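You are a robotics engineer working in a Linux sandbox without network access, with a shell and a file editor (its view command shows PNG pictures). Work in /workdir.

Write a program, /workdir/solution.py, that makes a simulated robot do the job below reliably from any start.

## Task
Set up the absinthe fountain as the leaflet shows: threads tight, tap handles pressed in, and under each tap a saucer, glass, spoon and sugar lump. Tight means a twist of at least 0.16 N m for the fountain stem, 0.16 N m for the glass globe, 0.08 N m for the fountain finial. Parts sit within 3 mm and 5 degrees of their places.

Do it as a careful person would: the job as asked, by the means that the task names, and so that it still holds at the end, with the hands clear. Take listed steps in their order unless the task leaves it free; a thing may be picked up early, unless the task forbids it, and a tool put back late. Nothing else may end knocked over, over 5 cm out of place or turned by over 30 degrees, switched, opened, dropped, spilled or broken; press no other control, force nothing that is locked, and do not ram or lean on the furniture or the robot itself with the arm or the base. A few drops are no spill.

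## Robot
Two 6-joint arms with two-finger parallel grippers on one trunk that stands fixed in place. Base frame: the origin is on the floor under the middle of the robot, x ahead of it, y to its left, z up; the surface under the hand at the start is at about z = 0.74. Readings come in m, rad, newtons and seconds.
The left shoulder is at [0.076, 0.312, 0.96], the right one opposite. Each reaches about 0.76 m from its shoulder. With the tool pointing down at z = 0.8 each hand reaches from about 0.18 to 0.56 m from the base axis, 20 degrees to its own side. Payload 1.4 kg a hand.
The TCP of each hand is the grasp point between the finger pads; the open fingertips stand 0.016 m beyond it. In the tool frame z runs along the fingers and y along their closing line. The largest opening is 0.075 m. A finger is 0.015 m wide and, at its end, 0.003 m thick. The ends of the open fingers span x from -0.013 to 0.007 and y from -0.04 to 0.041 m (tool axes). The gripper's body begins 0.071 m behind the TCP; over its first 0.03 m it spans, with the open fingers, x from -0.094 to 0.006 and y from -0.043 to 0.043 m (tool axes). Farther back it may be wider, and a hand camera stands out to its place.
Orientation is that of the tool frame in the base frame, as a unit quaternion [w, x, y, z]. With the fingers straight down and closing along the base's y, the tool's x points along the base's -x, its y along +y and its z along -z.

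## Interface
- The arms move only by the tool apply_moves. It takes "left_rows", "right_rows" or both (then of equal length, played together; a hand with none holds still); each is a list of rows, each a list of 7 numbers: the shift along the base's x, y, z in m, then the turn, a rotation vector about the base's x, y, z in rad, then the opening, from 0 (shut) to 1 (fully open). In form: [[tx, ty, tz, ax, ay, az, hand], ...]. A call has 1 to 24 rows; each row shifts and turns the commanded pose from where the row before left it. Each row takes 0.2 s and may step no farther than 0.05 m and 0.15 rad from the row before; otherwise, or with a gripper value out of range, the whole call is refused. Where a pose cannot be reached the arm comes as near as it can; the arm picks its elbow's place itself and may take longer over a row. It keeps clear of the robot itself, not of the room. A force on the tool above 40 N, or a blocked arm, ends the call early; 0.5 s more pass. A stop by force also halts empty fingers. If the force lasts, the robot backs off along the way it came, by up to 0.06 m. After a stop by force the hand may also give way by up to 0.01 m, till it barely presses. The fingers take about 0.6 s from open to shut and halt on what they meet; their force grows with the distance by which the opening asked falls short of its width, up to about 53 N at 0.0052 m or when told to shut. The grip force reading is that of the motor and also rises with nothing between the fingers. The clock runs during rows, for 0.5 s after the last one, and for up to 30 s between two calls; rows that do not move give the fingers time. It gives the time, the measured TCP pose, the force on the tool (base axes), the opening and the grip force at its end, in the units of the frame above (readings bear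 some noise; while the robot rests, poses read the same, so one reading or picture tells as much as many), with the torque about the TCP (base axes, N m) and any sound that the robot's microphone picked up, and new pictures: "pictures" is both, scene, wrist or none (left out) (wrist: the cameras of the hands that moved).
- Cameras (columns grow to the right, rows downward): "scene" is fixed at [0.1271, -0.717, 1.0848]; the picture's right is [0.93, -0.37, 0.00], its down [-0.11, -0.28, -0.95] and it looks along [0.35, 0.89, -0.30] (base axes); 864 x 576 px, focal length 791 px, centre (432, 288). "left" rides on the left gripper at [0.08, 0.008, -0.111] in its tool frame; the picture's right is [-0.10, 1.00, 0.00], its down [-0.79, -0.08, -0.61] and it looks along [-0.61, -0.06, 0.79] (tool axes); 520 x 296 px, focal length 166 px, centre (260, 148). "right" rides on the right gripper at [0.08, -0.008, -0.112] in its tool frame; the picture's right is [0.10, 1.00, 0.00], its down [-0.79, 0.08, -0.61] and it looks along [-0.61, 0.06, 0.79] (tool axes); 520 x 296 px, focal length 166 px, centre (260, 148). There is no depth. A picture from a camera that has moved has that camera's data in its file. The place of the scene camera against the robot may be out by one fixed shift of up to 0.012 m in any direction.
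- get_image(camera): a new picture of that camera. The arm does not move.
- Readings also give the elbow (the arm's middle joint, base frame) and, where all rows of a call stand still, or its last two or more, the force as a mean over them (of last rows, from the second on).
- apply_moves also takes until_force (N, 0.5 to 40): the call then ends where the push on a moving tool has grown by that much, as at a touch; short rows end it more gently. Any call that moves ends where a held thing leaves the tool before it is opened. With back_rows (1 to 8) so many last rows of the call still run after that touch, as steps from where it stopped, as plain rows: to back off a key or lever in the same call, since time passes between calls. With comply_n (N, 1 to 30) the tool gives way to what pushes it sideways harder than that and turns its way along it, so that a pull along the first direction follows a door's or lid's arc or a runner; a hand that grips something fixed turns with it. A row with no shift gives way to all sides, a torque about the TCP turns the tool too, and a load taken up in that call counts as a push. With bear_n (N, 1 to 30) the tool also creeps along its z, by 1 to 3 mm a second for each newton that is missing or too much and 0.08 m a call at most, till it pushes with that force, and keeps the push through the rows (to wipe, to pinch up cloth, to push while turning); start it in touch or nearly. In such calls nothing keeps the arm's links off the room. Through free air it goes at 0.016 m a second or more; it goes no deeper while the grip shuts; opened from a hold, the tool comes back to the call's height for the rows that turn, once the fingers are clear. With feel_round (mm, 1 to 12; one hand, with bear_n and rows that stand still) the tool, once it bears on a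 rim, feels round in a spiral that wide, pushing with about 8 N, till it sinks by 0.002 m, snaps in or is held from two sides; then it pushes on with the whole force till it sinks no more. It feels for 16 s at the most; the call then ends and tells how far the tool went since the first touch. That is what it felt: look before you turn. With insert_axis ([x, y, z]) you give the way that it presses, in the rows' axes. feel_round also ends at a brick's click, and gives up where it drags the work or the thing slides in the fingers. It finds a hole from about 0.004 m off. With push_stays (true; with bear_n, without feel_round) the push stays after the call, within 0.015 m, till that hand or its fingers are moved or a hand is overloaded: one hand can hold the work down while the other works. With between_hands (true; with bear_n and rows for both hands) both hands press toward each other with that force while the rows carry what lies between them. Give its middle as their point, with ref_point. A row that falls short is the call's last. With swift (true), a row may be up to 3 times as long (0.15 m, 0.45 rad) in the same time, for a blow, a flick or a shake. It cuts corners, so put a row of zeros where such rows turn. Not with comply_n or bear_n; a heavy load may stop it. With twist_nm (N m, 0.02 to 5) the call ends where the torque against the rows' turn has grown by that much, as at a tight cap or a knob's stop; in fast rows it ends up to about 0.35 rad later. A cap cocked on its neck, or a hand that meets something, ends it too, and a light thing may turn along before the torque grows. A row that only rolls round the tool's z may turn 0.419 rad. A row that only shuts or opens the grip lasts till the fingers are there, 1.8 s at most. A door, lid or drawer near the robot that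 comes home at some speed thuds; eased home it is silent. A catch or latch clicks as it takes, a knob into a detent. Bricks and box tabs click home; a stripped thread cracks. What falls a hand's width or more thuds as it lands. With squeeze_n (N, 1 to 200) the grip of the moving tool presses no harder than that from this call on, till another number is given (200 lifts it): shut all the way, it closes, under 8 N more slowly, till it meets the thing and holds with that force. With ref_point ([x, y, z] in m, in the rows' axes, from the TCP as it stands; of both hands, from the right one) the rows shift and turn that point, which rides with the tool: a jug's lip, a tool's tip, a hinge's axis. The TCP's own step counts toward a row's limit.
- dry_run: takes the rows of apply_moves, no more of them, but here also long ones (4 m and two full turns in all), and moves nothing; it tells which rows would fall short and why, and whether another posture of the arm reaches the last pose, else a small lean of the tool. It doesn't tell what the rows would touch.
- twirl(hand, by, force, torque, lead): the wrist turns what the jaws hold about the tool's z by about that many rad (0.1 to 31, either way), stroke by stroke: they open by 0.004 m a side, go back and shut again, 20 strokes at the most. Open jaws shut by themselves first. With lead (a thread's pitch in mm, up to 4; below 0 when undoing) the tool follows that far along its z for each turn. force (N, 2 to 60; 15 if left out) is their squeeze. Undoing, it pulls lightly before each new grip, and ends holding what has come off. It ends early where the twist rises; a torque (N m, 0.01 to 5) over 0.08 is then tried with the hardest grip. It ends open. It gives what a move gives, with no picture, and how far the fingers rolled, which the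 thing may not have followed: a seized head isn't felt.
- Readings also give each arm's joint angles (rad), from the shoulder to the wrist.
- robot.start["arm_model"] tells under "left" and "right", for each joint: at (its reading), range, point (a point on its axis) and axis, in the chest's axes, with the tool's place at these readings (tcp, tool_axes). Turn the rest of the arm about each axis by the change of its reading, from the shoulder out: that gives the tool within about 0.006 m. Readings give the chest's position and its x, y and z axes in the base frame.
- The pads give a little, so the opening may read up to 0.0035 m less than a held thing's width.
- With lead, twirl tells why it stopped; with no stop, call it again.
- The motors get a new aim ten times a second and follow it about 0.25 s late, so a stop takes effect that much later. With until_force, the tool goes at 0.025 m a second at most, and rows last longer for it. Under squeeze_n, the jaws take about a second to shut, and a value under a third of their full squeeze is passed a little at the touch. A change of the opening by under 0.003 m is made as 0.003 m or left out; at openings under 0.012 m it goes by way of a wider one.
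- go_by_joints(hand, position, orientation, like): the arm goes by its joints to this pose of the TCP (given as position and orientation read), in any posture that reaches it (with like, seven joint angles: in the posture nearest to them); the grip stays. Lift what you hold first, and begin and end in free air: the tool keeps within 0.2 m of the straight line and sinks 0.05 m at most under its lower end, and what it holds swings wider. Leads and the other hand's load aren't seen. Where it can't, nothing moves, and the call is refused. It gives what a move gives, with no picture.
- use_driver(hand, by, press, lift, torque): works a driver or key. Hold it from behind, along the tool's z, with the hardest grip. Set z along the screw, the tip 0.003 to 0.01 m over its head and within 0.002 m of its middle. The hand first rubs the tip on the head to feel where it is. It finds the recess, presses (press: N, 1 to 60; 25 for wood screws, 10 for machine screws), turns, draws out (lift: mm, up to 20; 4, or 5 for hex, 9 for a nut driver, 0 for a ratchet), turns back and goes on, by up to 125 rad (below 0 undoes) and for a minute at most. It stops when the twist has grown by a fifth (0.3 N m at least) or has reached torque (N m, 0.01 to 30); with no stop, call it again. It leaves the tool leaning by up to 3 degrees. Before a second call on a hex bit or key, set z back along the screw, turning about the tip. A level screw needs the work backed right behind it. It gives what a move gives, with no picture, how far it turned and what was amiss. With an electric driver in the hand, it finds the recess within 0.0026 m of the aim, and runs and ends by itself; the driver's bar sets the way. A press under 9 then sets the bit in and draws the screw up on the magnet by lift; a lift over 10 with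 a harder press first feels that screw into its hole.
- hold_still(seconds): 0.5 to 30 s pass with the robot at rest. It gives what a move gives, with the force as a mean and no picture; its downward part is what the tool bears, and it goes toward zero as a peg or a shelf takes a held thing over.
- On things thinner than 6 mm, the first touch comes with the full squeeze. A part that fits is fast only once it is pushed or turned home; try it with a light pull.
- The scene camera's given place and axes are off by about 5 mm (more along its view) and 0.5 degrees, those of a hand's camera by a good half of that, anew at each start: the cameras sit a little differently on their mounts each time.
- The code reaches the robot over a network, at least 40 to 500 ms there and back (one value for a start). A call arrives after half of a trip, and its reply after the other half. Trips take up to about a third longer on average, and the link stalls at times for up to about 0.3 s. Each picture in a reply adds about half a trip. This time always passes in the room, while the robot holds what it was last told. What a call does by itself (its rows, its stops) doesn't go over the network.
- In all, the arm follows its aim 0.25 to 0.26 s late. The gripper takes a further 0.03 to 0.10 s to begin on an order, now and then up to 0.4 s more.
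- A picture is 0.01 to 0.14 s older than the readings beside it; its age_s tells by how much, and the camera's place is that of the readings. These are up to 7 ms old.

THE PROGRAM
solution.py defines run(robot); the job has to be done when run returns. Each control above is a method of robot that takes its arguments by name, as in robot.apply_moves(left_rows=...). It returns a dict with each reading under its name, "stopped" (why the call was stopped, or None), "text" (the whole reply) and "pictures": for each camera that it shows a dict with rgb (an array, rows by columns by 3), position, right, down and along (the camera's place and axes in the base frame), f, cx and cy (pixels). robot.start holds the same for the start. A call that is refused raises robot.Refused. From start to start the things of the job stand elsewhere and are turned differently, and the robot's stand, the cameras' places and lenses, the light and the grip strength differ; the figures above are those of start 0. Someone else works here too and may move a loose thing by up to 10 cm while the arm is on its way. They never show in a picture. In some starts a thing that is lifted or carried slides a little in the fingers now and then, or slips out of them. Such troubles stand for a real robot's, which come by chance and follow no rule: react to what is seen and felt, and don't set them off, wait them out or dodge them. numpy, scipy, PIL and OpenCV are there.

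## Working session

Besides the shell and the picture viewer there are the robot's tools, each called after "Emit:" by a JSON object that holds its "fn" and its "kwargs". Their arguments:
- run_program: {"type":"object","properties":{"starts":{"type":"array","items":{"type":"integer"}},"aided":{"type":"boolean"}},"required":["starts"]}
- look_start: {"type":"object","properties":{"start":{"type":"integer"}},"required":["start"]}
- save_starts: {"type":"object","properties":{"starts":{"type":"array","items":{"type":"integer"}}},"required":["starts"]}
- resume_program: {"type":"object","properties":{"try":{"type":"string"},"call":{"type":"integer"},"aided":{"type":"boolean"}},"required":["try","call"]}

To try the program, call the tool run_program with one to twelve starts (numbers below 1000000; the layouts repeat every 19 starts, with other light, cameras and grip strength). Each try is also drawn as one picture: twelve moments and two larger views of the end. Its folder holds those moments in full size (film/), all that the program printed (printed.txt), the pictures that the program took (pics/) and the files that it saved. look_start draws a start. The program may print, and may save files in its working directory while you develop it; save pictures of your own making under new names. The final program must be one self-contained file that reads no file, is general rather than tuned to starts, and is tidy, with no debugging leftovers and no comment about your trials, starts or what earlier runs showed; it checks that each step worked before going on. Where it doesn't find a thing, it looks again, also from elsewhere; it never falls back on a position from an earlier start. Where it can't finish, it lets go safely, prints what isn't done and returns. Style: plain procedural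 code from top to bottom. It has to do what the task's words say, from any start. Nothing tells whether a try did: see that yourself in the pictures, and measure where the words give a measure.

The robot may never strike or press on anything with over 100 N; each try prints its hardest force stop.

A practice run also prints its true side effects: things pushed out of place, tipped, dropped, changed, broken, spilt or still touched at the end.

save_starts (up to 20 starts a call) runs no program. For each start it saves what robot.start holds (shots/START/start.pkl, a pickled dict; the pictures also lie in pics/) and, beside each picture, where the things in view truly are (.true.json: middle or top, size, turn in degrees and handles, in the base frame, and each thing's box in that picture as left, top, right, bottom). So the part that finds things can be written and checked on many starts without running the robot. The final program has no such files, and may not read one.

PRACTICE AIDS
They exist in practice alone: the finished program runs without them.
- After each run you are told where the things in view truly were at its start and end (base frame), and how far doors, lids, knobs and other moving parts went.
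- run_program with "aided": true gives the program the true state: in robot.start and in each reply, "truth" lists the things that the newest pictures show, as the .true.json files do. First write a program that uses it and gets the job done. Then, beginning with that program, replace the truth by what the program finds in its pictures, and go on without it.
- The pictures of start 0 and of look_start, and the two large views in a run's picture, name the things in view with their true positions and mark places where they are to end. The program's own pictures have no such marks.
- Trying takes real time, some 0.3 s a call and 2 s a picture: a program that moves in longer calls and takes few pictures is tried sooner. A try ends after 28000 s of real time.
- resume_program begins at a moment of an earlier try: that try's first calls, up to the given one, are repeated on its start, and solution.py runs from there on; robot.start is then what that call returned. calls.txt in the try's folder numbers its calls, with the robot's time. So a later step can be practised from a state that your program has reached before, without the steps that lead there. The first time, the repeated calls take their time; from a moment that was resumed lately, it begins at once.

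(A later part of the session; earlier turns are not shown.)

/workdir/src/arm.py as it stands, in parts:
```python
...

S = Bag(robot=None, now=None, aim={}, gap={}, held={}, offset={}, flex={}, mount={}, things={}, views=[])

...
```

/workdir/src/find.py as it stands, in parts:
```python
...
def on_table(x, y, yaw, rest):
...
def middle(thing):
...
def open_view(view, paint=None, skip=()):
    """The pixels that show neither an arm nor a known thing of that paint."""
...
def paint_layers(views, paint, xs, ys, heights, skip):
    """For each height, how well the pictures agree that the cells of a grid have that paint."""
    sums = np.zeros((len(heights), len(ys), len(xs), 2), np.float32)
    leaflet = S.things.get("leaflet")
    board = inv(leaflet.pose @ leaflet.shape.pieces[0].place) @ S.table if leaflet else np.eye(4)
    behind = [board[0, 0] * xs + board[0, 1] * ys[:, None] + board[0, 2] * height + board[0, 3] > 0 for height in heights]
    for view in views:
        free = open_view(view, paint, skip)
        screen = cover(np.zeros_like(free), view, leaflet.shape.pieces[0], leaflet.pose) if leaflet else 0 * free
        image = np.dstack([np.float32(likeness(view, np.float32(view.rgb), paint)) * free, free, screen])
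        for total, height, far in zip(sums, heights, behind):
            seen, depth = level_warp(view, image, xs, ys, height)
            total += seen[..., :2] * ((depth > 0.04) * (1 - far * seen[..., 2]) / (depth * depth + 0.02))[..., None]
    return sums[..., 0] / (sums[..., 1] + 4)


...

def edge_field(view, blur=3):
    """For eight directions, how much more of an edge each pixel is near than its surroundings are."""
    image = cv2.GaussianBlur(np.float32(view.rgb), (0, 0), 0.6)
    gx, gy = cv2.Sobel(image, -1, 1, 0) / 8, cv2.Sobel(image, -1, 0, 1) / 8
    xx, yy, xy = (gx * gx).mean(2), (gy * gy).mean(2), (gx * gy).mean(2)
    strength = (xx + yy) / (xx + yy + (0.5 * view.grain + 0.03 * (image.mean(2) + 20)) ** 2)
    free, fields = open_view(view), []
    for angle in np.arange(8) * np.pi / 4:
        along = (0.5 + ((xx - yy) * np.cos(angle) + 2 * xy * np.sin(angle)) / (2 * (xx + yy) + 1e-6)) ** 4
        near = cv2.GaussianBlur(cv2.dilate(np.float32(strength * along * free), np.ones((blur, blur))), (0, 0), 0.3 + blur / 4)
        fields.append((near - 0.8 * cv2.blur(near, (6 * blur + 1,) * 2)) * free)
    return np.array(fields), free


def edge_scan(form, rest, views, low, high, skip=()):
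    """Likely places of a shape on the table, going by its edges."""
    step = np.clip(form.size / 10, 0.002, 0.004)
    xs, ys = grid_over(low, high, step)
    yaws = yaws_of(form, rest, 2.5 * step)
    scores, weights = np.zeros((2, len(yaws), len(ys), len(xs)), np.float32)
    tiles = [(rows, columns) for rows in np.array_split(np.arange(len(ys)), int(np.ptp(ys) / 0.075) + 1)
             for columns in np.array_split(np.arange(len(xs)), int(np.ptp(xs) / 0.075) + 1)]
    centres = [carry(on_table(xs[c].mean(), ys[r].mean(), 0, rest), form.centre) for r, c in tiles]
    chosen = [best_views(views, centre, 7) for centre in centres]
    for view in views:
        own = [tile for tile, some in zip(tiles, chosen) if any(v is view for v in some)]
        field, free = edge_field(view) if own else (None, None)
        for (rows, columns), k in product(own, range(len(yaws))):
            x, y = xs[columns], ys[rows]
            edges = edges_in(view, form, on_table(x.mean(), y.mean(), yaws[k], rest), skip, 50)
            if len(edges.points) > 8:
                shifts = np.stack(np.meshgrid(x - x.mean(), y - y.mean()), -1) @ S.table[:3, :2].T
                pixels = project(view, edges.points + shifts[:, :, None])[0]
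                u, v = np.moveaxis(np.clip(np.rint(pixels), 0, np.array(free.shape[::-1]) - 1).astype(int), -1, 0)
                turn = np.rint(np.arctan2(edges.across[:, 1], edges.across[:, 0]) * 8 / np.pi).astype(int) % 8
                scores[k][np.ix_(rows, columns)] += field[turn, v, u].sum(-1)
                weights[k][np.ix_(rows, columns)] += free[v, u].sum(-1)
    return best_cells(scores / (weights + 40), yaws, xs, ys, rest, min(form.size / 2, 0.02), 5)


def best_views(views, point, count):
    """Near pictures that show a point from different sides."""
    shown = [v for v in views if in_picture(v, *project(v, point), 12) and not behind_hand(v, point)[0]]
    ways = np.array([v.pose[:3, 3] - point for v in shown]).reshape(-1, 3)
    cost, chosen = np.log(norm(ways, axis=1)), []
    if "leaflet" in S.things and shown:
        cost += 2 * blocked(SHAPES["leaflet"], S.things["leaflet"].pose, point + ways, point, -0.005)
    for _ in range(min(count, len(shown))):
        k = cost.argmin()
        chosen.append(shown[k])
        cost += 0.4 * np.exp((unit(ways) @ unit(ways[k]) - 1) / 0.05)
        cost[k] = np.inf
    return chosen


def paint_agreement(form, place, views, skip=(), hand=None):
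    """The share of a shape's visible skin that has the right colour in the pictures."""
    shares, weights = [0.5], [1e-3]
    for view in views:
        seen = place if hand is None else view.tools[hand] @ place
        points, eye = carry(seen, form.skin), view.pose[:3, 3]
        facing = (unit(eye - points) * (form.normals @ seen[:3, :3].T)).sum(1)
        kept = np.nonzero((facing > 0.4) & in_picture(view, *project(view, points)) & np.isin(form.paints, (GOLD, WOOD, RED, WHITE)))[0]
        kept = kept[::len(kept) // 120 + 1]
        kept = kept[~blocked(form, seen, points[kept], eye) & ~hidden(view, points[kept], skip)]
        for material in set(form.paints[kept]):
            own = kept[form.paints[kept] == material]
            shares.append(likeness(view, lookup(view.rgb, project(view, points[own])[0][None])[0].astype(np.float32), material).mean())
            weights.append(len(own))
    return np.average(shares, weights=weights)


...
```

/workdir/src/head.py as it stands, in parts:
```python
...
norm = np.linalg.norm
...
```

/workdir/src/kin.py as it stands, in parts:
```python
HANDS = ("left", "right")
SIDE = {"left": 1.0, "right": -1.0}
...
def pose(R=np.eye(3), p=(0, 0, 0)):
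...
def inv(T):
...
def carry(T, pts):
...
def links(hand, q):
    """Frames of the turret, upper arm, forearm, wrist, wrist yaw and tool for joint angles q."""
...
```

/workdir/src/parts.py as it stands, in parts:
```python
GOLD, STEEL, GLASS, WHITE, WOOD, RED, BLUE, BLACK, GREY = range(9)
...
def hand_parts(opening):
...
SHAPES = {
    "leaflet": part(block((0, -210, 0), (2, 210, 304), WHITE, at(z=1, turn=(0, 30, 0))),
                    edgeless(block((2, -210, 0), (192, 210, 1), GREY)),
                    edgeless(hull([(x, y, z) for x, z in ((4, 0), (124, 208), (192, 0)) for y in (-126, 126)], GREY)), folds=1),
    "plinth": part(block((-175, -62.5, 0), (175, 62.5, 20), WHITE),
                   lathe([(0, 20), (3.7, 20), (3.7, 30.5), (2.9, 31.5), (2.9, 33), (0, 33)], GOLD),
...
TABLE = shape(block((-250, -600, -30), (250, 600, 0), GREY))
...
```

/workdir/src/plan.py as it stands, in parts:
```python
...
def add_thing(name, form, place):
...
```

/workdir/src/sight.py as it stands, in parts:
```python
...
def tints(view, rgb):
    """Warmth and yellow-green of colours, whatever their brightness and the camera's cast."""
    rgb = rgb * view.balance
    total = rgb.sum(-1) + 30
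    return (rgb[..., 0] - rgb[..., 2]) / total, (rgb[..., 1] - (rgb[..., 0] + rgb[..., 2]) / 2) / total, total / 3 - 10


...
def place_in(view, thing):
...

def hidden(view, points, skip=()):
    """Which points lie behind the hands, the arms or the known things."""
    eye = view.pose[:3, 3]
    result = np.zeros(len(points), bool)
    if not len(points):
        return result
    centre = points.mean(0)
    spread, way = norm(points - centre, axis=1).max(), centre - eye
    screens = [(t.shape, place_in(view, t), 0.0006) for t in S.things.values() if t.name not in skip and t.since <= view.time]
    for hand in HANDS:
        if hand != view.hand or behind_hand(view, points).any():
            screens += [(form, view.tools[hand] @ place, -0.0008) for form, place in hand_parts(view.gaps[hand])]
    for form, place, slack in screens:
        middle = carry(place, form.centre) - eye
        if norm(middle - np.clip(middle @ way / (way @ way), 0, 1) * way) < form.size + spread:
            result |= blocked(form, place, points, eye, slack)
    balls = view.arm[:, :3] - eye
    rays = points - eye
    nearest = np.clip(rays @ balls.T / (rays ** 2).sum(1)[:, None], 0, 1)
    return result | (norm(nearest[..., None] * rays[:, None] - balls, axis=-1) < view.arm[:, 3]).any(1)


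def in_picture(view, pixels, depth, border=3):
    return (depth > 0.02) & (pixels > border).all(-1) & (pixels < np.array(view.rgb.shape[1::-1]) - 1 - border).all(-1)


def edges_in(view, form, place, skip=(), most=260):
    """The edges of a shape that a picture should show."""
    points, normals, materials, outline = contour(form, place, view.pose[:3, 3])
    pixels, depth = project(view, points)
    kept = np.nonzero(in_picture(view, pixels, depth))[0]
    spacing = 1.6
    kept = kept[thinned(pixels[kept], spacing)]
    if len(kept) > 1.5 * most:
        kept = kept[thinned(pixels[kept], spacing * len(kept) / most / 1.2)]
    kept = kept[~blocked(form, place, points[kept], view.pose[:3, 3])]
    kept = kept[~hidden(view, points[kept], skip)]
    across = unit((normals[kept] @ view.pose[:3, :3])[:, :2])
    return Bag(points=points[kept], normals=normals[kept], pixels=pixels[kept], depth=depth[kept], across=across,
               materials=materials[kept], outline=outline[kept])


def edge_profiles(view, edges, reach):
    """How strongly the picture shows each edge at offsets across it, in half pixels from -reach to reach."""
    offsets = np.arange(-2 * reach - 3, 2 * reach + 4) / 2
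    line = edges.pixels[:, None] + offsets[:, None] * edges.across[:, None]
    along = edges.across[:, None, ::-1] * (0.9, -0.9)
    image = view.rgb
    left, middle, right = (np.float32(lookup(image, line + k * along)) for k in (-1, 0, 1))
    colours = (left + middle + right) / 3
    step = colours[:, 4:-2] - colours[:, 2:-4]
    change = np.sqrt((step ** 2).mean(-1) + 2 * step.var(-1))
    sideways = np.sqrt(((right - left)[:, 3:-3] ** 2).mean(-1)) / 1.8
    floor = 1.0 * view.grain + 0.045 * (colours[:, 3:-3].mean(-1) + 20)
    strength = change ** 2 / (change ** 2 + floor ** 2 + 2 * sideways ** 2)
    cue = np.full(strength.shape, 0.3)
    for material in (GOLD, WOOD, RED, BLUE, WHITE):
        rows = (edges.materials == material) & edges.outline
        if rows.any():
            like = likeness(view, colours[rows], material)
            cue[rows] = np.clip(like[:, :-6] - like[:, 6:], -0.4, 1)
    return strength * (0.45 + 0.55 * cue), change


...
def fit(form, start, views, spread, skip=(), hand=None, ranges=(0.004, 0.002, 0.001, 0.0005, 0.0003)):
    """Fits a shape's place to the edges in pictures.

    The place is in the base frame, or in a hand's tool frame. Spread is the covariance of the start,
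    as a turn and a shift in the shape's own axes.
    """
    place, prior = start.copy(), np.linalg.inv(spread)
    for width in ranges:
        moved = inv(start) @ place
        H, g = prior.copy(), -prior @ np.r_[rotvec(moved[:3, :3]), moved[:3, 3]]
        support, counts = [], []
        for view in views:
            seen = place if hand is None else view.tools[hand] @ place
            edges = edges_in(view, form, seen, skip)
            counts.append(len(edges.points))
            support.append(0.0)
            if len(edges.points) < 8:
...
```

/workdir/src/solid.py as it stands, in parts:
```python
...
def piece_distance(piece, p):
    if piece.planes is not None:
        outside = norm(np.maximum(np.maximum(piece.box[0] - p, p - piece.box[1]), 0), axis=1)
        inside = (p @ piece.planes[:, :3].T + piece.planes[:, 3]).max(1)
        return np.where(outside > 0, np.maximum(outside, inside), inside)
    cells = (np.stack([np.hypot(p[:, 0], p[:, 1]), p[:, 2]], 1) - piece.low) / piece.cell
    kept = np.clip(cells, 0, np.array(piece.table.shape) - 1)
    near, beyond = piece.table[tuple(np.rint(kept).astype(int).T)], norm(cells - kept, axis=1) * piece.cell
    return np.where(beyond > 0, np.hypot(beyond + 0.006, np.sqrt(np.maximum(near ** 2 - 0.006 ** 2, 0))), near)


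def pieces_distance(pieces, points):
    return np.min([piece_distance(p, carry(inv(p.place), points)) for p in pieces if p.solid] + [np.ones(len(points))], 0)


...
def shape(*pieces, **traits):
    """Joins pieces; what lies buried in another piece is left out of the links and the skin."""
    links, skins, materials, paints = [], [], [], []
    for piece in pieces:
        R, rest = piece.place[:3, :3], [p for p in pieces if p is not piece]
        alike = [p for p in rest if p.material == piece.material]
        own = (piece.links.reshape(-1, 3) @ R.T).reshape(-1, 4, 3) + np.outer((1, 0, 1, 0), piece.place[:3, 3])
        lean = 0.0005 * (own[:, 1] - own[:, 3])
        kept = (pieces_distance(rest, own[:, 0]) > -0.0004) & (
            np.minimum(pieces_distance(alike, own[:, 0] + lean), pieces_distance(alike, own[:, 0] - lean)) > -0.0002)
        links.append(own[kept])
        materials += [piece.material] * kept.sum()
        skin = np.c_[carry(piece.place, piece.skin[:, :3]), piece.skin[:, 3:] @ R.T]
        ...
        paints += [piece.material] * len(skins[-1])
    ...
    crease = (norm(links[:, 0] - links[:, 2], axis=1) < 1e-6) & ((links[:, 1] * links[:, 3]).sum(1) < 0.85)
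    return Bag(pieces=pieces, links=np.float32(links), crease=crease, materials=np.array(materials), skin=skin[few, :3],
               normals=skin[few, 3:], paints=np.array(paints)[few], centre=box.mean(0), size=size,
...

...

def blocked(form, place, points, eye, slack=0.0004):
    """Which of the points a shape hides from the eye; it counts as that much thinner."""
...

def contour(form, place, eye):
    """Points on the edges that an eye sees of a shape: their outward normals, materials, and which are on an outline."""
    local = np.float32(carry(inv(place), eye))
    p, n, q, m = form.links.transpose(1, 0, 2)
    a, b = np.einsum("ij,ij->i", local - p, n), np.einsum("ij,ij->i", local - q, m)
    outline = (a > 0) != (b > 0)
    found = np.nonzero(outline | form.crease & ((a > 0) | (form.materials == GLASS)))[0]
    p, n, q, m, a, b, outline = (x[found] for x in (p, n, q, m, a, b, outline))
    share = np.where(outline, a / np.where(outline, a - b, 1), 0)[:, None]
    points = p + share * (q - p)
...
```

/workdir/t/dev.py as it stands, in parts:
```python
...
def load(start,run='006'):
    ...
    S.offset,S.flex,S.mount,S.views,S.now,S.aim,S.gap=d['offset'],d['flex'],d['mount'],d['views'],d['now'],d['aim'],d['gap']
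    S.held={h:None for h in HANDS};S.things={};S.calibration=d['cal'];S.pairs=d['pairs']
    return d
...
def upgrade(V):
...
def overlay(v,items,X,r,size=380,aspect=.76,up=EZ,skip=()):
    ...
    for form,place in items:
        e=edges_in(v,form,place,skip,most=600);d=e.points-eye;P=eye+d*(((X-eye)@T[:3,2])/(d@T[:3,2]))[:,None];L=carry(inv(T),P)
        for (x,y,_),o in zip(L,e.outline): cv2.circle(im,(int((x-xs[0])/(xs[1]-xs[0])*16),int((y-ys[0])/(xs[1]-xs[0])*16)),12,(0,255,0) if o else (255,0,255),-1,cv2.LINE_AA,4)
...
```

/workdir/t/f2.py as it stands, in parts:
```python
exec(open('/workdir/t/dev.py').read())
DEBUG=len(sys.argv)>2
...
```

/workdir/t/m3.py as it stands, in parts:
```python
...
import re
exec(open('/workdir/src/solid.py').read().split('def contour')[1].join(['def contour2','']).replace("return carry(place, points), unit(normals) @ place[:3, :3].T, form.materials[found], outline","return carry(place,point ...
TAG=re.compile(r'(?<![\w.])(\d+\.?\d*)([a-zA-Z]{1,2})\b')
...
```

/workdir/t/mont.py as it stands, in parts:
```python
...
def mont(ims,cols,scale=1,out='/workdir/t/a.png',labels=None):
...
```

```bash
cd /workdir; python3 - <<'E'
s=open('src/solid.py').read()
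s=s.replace('''    return Bag(pieces=pieces, links=np.float32(links), crease=crease,''','''    tangents = np.concatenate([links[:, 1::2], -(links[:, ::2] * links[:, 1::2]).sum(2, keepdims=True)], 2)
    return Bag(pieces=pieces, links=np.float32(links), tangents=np.float32(tangents.transpose(1, 2, 0)).copy(), crease=crease,''')
s=s.replace('''    local = np.float32(carry(inv(place), eye))
    p, n, q, m = form.links.transpose(1, 0, 2)
    a, b = np.einsum("ij,ij->i", local - p, n), np.einsum("ij,ij->i", local - q, m)
''','''    local = (eye - place[:3, 3]) @ place[:3, :3]
    a, b = np.float32([*local, 1]) @ form.tangents
''').replace('''    p, n, q, m, a, b, outline = (x[found] for x in (p, n, q, m, a, b, outline))
''','''    (p, n, q, m), a, b, outline = form.links[found].transpose(1, 0, 2), a[found], b[found], outline[found]
''')
a=s.index("def blocked(");b=s.index("def contour(")
s=s[:a]+'''def opaque(form, place, slack=0.0004):
    """The pieces of a shape that can hide something, each with its place and by how much it counts as thinner."""
    return [(piece, place @ piece.place, slack) for piece in form.pieces if piece.solid and piece.material != GLASS]


def blocked(screens, points, eye):
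    """Which of the points some opaque pieces hide from the eye."""
    result = np.zeros(len(points), bool)
    for piece, frame, slack in screens:
        p, way = ((points - frame[:3, 3]) @ frame[:3, :3]).T, ((eye - points) @ frame[:3, :3]).T + 1e-12
        if piece.planes is None:
            a, b = (piece.box[0, :, None] + slack - p) / way, (piece.box[1, :, None] - slack - p) / way
            enter, leave = np.minimum(a, b).max(0, initial=0), np.maximum(a, b).min(0, initial=1)
        else:
            slope = piece.planes[:, :3] @ way
            cuts = -(piece.planes[:, :3] @ p + piece.planes[:, 3:] + slack) / slope
            enter, leave = np.where(slope < 0, cuts, 0).max(0, initial=0), np.where(slope >= 0, cuts, 1).min(0, initial=1)
        hit = np.nonzero((enter < leave) & ~result)[0]
        if piece.planes is None and len(hit):
            steps = enter[hit, None] + (leave - enter)[hit, None] * STRIDES
            inner = piece_distance(piece, (p[:, hit, None] + steps * way[:, hit, None]).reshape(3, -1).T)
            hit = hit[inner.reshape(steps.shape).min(1) < -slack]
        result[hit] = True
    return result


'''+s[b:]
s="STRIDES = np.linspace(0, 1, 20)[1:] ** 1.5\n\n\n"+s
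s=s.replace('''    cells = (np.stack([np.hypot(p[:, 0], p[:, 1]), p[:, 2]], 1) - piece.low) / piece.cell
    kept = np.clip(cells, 0, np.array(piece.table.shape) - 1)
    near, beyond = piece.table[tuple(np.rint(kept).astype(int).T)], norm(cells - kept, axis=1) * piece.cell
    return np.where(beyond > 0, np.hypot(beyond + 0.006, np.sqrt(np.maximum(near ** 2 - 0.006 ** 2, 0))), near)
''','''    r, z = np.sqrt(p[:, 0] ** 2 + p[:, 1] ** 2) / piece.cell, (p[:, 2] - piece.low[1]) / piece.cell
    i, j = np.minimum(r, len(piece.table) - 1), np.clip(z, 0, piece.table.shape[1] - 1)
    near, beyond = piece.table[(i + 0.5).astype(int), (j + 0.5).astype(int)], np.sqrt((r - i) ** 2 + (z - j) ** 2) * piece.cell
    return np.where(beyond > 0, np.sqrt(beyond * (beyond + 0.012) + near ** 2), near)
''')
s=s.replace('''        outside = norm(np.maximum(np.maximum(piece.box[0] - p, p - piece.box[1]), 0), axis=1)
        inside = (p @ piece.planes[:, :3].T + piece.planes[:, 3]).max(1)
''','''        outside = np.sqrt(np.maximum(np.maximum(piece.box[0] - p, p - piece.box[1]), 0) ** 2 @ np.ones(3))
        inside = (piece.planes[:, :3] @ p.T + piece.planes[:, 3:]).max(0)
''')
s=s.replace("pieces_distance(pieces, points):\n    return np.min([piece_distance(p, carry(inv(p.place), points))","pieces_distance(pieces, points):\n    return np.min([piece_distance(p, (points - p.place[:3, 3]) @ p.place[:3, :3])")
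open('src/solid.py','w').write(s)

s=open('src/sight.py').read()
a=s.index("def hidden(");b=s.index("def in_picture(")
s=s[:a]+'''def screens_before(view, centre, size, skip=()):
    """The pieces of the hands and the known things that may hide something round a point."""
    way = view.pose[:3, 3] - centre
    items = [(t.shape, place_in(view, t), 0.0006) for t in S.things.values() if t.name not in skip and t.since <= view.time]
    items += [(form, view.tools[hand] @ place, -0.0008) for hand in HANDS for form, place in hand_parts(view.gaps[hand])]
    screens = [screen for item in items for screen in opaque(*item)]
    frames, boxes = np.array([frame for _, frame, _ in screens]), np.array([piece.box for piece, _, _ in screens])
    share = np.linspace(0, 0.95, 20)[:, None]
    line = carry(inv(frames), centre + share * way)
    away = norm(np.maximum(np.maximum(boxes[:, :1] - line, line - boxes[:, 1:]), 0), axis=-1)
    return [screen for screen, near in zip(screens, (away < (1 - share.T) * size + norm(way) / 40).any(1)) if near]


def behind_arm(view, points):
    balls, rays = view.arm[:, :3] - view.pose[:3, 3], points - view.pose[:3, 3]
    along, length = balls @ rays.T, rays ** 2 @ np.ones(3)
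    nearest = np.clip(along / length, 0, 1)
    return (nearest * (nearest * length - 2 * along) < (view.arm[:, 3] ** 2 - balls ** 2 @ np.ones(3))[:, None]).any(0)


'''+s[b:]
s=s.replace("def edges_in(view, form, place, skip=(), most=260):","def edges_in(view, form, place, screens=(), most=200):")
s=s.replace('''    kept = kept[~blocked(form, place, points[kept], view.pose[:3, 3])]
    kept = kept[~hidden(view, points[kept], skip)]
''','''    kept = kept[~blocked(opaque(form, place) + list(screens), points[kept], view.pose[:3, 3]) & ~behind_arm(view, points[kept])]
''')
s=s.replace('''    for width in ranges:
        moved''','''    frames = [np.eye(4) if hand is None else view.tools[hand] for view in views]
    screens = [screens_before(view, carry(frame @ start, form.centre), form.size + 0.01, skip) for view, frame in zip(views, frames)]
    for width in ranges:
        moved''').replace('''        for view in views:
            seen = place if hand is None else view.tools[hand] @ place
            edges = edges_in(view, form, seen, skip)
''','''        for view, frame, before in zip(views, frames, screens):
            seen = frame @ place
            edges = edges_in(view, form, seen, before)
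''')
s=s.replace('''    rgb = rgb * view.balance
    total = rgb.sum(-1) + 30
    return (rgb[..., 0] - rgb[..., 2]) / total, (rgb[..., 1] - (rgb[..., 0] + rgb[..., 2]) / 2) / total, total / 3 - 10
''','''    red, green, blue = (rgb[..., k] * view.balance[k] for k in range(3))
    total = red + green + blue + 30
    return (red - blue) / total, (green - (red + blue) / 2) / total, total / 3 - 10
''')
s=s.replace("change = np.sqrt((step ** 2).mean(-1) + 2 * step.var(-1))","change = np.sqrt(np.maximum(3 * step ** 2 @ THIRDS - 2 * (step @ THIRDS) ** 2, 0))")
s=s.replace("np.sqrt(((right - left)[:, 3:-3] ** 2).mean(-1)) / 1.8","np.sqrt((right - left)[:, 3:-3] ** 2 @ THIRDS) / 1.8").replace("1.0 * view.grain + 0.045 * (colours[:, 3:-3].mean(-1) + 20)","view.grain + 0.045 * (colours[:, 3:-3] @ THIRDS + 20)")
s="THIRDS = np.full(3, 1 / 3, np.float32)\n\n\n"+s
s=s.replace("(pixels > border).all(-1) & (pixels < np.array(view.rgb.shape[1::-1]) - 1 - border).all(-1)","(np.abs(pixels[..., 0] - view.centre[0]) < view.centre[0] - border) & (\n        np.abs(pixels[..., 1] - view.centre[1]) < view.centre[1] - border)")
open('src/sight.py','w').write(s)

s=open('src/find.py').read()
s=s.replace("on_table(x.mean(), y.mean(), yaws[k], rest), skip, 50)","on_table(x.mean(), y.mean(), yaws[k], rest), most=40)")
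s=s.replace('''blocked(SHAPES["leaflet"], S.things["leaflet"].pose, point + ways, point, -0.005)''','''blocked(opaque(SHAPES["leaflet"], S.things["leaflet"].pose, -0.005), point + ways, point)''')
s=s.replace('''        kept = kept[~blocked(form, seen, points[kept], eye) & ~hidden(view, points[kept], skip)]
''','''        screens = opaque(form, seen) + screens_before(view, carry(seen, form.centre), form.size, skip)
        kept = kept[~blocked(screens, points[kept], eye) & ~behind_arm(view, points[kept])]
''')
a=s.index("def edge_field(");b=s.index("def edge_scan(")
s=s[:a]+'''def edge_field(view):
    """For eight directions, how much more of an edge each pixel is near than its surroundings are; last, if it is in view."""
    if id(view) not in S.fields:
        image = cv2.GaussianBlur(np.float32(view.rgb), (0, 0), 0.6)
        gx, gy = cv2.Sobel(image, -1, 1, 0) / 8, cv2.Sobel(image, -1, 0, 1) / 8
        xx, yy, xy, light = (cv2.transform(x, THIRDS[None]) for x in (gx * gx, gy * gy, gx * gy, image))
        free, fields = open_view(view), []
        strength = free * (xx + yy) / (xx + yy + (0.5 * view.grain + 0.03 * (light + 20)) ** 2)
        for angle in np.float32(np.arange(8) * np.pi / 4):
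            along = np.square(np.square(0.5 + ((xx - yy) * np.cos(angle) + 2 * xy * np.sin(angle)) / (2 * (xx + yy) + 1e-6)))
            near = cv2.GaussianBlur(cv2.dilate(strength * along, np.ones((3, 3))), (0, 0), 1.05)
            fields.append(near - 0.8 * cv2.blur(near, (19, 19)))
        S.fields[id(view)] = view, np.int8(100 * free * np.array(fields + [free]))
    return S.fields[id(view)][1]


'''+s[b:]
s=s.replace('''        own = [tile for tile, some in zip(tiles, chosen) if any(v is view for v in some)]
        field, free = edge_field(view) if own else (None, None)
''','''        own = [tile for tile, some in zip(tiles, chosen) if any(v is view for v in some)]
''').replace("np.array(free.shape[::-1]) - 1)","2 * view.centre)").replace("+= field[turn, v, u].sum(-1)","+= edge_field(view)[turn, v, u].sum(-1)").replace("+= free[v, u].sum(-1)","+= edge_field(view)[8, v, u].sum(-1)").replace("(weights + 40)","(weights + 4000)")
s=s.replace("def edge_scan(form, rest, views, low, high, skip=()):","def edge_scan(form, rest, views, low, high, skip=()):")
open('src/find.py','w').write(s)
s=open('src/arm.py').read()
s=s.replace("things={}, views=[])","things={}, views=[], fields={})")
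open('src/arm.py','w').write(s)
s=open('t/dev.py').read()
s=s.replace("S.things={};","S.things={};S.fields={};").replace("e=edges_in(v,form,place,skip,most=600)","e=edges_in(v,form,place,screens_before(v,carry(place,form.centre),form.size,skip),most=600)")
open('t/dev.py','w').write(s)
E
python3 -m cProfile -s tottime t/f2.py [6] > t/o1.txt; head -22 t/o1.txt | cut -c1-120
```

```text
start 6 33s 68 72 49 48 80 62 58 31 81 70 68 52 34 49 40 38 45 44 29 26 22 35 42 38
         9160842 function calls (9074135 primitive calls) in 35.522 seconds

   Ordered by: internal time

   ncalls  tottime  percall  cumtime  percall filename:lineno(function)
     2029    4.872    0.002    4.872    0.002 {filter2D}
     2700    3.254    0.001    3.254    0.001 {warpPerspective}
    66036    2.623    0.000    2.623    0.000 calib.py:35(project)
       21    2.563    0.122   11.808    0.562 find.py:127(edge_scan)
       31    2.053    0.066    7.795    0.251 find.py:49(paint_layers)
    12311    1.381    0.000    3.346    0.000 solid.py:164(contour)
    13774    1.216    0.000    2.160    0.000 solid.py:143(blocked)
   265817    1.082    0.000    1.082    0.000 {method 'reduce' of 'numpy.ufunc' objects}
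     5196    0.872    0.000    2.135    0.000 sight.py:95(edge_profiles)
    56746    0.816    0.000    0.816    0.000 _methods.py:98(_clip)
     5563    0.546    0.000    0.931    0.000 sight.py:13(tints)
    30190    0.535    0.000    0.535    0.000 {remap}
    12311    0.510    0.000    7.756    0.001 sight.py:80(edges_in)
    30098    0.503    0.000    1.629    0.000 numeric.py:1556(cross)
    10661    0.435    0.000    0.542    0.000 solid.py:79(piece_distance)
   194859    0.417    0.000    0.648    0.000 numeric.py:1420(normalize_axis_tuple)
```

```bash
cd /workdir; timeout 570 python3 t/f2.py "range(0,10)" > t/o1.txt 2>&1 & timeout 570 python3 t/f2.py "range(10,19)" > t/o2.txt 2>&1; wait; echo "             pl le s1 s2 ho ba bs ra wa ws li st di fi h1 h2 sp sp gl g1 g2 gu su su"; cat t/o1.txt t/o2.txt | grep -v sugar
cat >> t/dev.py <<'E'
def found(s):
    load(s);upgrade(S.views);S.table,P=pickle.load(open(f'/workdir/t/found{s}.pkl','rb'))
    for n,p in P.items(): add_thing(n,SHAPES[n.rstrip(' 12')],p)
def topview(scale=450,extra=()):
    im=np.full((int(.75*scale),int(1.45*scale),3),30,np.uint8);px=lambda P:np.int32(np.c_[(.98-P[:,1])*scale,(.88-P[:,0])*scale])
    cv2.fillConvexPoly(im,cv2.convexHull(px(carry(S.table,TABLE.corners))),(70,75,85))
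    for h in HANDS:
        for r in (.5,.6,.7): cv2.circle(im,tuple(px(np.array([[.06,.3*SIDE[h]]]))[0]),int(r*scale),(0,110,0) if h=='left' else (110,0,0),1)
    col={GOLD:(230,180,0),STEEL:(170,190,200),GLASS:(90,200,230),WHITE:(235,235,235),WOOD:(150,100,60),RED:(255,0,0),BLUE:(0,0,255),BLACK:(0,0,0),GREY:(120,120,120)}
    A=[(carry(t.pose,t.shape.skin),t.shape.paints) for t in S.things.values() if t.kind in SHAPES]+[(P,np.full(len(P),RED)) for P in extra]
    P=np.concatenate([a for a,_ in A]);M=np.concatenate([m for _,m in A]);o=np.argsort(P[:,2])
    for (u,v),m in zip(px(P[o]),M[o]): cv2.circle(im,(int(u),int(v)),0,col[m],-1)
    return im
E
cat > t/f3.py <<'E'
exec(open('/workdir/t/dev.py').read())
ims=[]
for s in range(19):
    found(s);ims.append(topview(350))
    for n in ('stem','globe','handle 1','handle 2','finial'):
        t=S.things[n];m=middle(t);h='left' if n=='stem' else 'right';d=m[:2]-(.06,.3*SIDE[h]);a=t.pose[:3,2]
        print('%2d'%s if n=='stem' else '',n[:2],'r%.2f'%norm(d),'up  ' if a[2]>.9 else '%4.0f'%((np.degrees(np.arctan2(a[1],a[0])-np.arctan2(d[1],d[0]))+180)%360-180),end=' |')
    print()
mont(ims[:18],3,1,labels=[str(s) for s in range(18)])
E
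python3 t/f3.py
```

```text
             pl le s1 s2 ho ba bs ra wa ws li st di fi h1 h2 sp sp gl g1 g2 gu su su
start 0 32s 75 80 56 56 81 72 69 31 94 80 86 73 38 62 55 50 50 49 38 34 34 39 46 41
start 1 29s 72 78 57 54 75 59 55 34 89 72 75 70 34 47 40 36 50 48 27 32 31 33 38 35
start 2 28s 77 71 52 51 88 67 68 42 82 75 78 53 35 62 56 43 50 44 31 32 32 39 48 40
   stem         sup0.38 p0.92 sc0.54 err 5  1.9s [126. 264.  18.]
start 3 27s 70 73 53 52 83 63 62 26 85 70 84 42 36 57 44 43 48 48 32 27 25 38 42 32
start 4 29s 76 74 59 58 84 72 64 39 94 79 83 45 38 57 54 25 51 51 38 37 33 43 48 41
start 5 27s 65 72 52 52 75 62 56 32 83 69 74 42 35 53 45 40 49 49 30 29 28 40 45 38
start 6 28s 68 72 49 48 80 62 58 31 81 70 68 52 34 49 40 38 45 44 29 26 22 35 42 38
start 7 31s 75 64 57 54 87 65 69 39 88 80 86 43 37 35 46 42 46 44 33 31 30 41 46 40
start 8 40s 78 90 61 59 82 63 66 39 97 79 83 61 38 51 46 43 50 48 31 36 35 38 44 44
start 9 41s 77 87 54 52 80 67 70 37 91 74 77 48 36 52 51 45 50 50 33 32 32 39 47 38
start 10 31s 79 83 58 57 86 70 66 41 94 81 85 57 37 67 49 44 50 49 32 37 35 38 41 44
start 11 30s 73 83 62 61 76 71 61 33 90 72 80 72 37 56 50 44 52 52 35 35 34 40 45 37
start 12 28s 76 79 53 52 77 70 68 34 85 74 77 70 36 63 45 42 51 47 32 35 34 39 45 41
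start 13 27s 76 75 55 53 85 67 62 40 93 82 87 69 37 59 50 45 49 49 35 34 33 40 47 44
start 14 28s 76 76 58 44 78 63 62 43 81 67 76 45 36 46 39 37 47 47 32 32 31 36 40 37
start 15 27s 75 83 57 54 80 62 60 41 91 78 73 50 35 53 47 43 49 44 31 34 32 37 43 40
start 16 28s 77 80 65 60 79 70 65 36 94 80 86 64 38 28 55 51 53 52 31 36 36 44 51 46
start 17 31s 78 81 61 59 83 71 73 39 95 80 89 38 36 63 40 40 52 51 34 36 35 42 47 44
start 18 41s 75 72 60 56 86 68 66 43 94 79 81 60 36 60 43 40 48 45 40 37 35 42 46 44
 0 st r0.61    4 | gl r0.61  -21 | ha r0.47  -10 | ha r0.44   57 | fi r0.49  164 |
 1 st r0.62  -74 | gl r0.66 up   | ha r0.33  147 | ha r0.49   83 | fi r0.36   -7 |
 2 st r0.57 -125 | gl r0.68 -130 | ha r0.45   56 | ha r0.55   70 | fi r0.40  104 |
 3 st r0.65 up   | gl r0.61 up   | ha r0.48 -159 | ha r0.44  -99 | fi r0.44 -117 |
 4 st r0.60 -115 | gl r0.60   41 | ha r0.24  106 | ha r0.39  -45 | fi r0.46  -10 |
 5 st r0.68 up   | gl r0.64   64 | ha r0.46  161 | ha r0.36  -36 | fi r0.52  156 |
 6 st r0.60 up   | gl r0.58 up   | ha r0.34   21 | ha r0.57   37 | fi r0.48  177 |
 7 st r0.59 up   | gl r0.47   69 | ha r0.32   53 | ha r0.27   -5 | fi r0.57 -179 |
 8 st r0.64 -135 | gl r0.65 up   | ha r0.52  169 | ha r0.55 -168 | fi r0.54    5 |
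 9 st r0.72  -99 | gl r0.62 -135 | ha r0.40  139 | ha r0.36  112 | fi r0.49   -6 |
10 st r0.60 -141 | gl r0.61  105 | ha r0.32   71 | ha r0.48  -68 | fi r0.46   75 |
11 st r0.63  -84 | gl r0.63   20 | ha r0.44   29 | ha r0.55 -179 | fi r0.48 -136 |
12 st r0.57 -106 | gl r0.56   61 | ha r0.47  -41 | ha r0.42  -44 | fi r0.47 -141 |
13 st r0.63  -12 | gl r0.46  -51 | ha r0.27  100 | ha r0.21  -62 | fi r0.34  -34 |
14 st r0.52 -144 | gl r0.56   45 | ha r0.42   75 | ha r0.46 -178 | fi r0.31  176 |
15 st r0.64 up   | gl r0.64  110 | ha r0.52  137 | ha r0.43  113 | fi r0.50 -146 |
16 st r0.62 up   | gl r0.63 -133 | ha r0.44   29 | ha r0.40 -169 | fi r0.69 -121 |
17 st r0.66 up   | gl r0.62   73 | ha r0.32  -73 | ha r0.24   97 | fi r0.48  173 |
18 st r0.58 up   | gl r0.60  168 | ha r0.25 -117 | ha r0.53 -161 | fi r0.45   81 |
```

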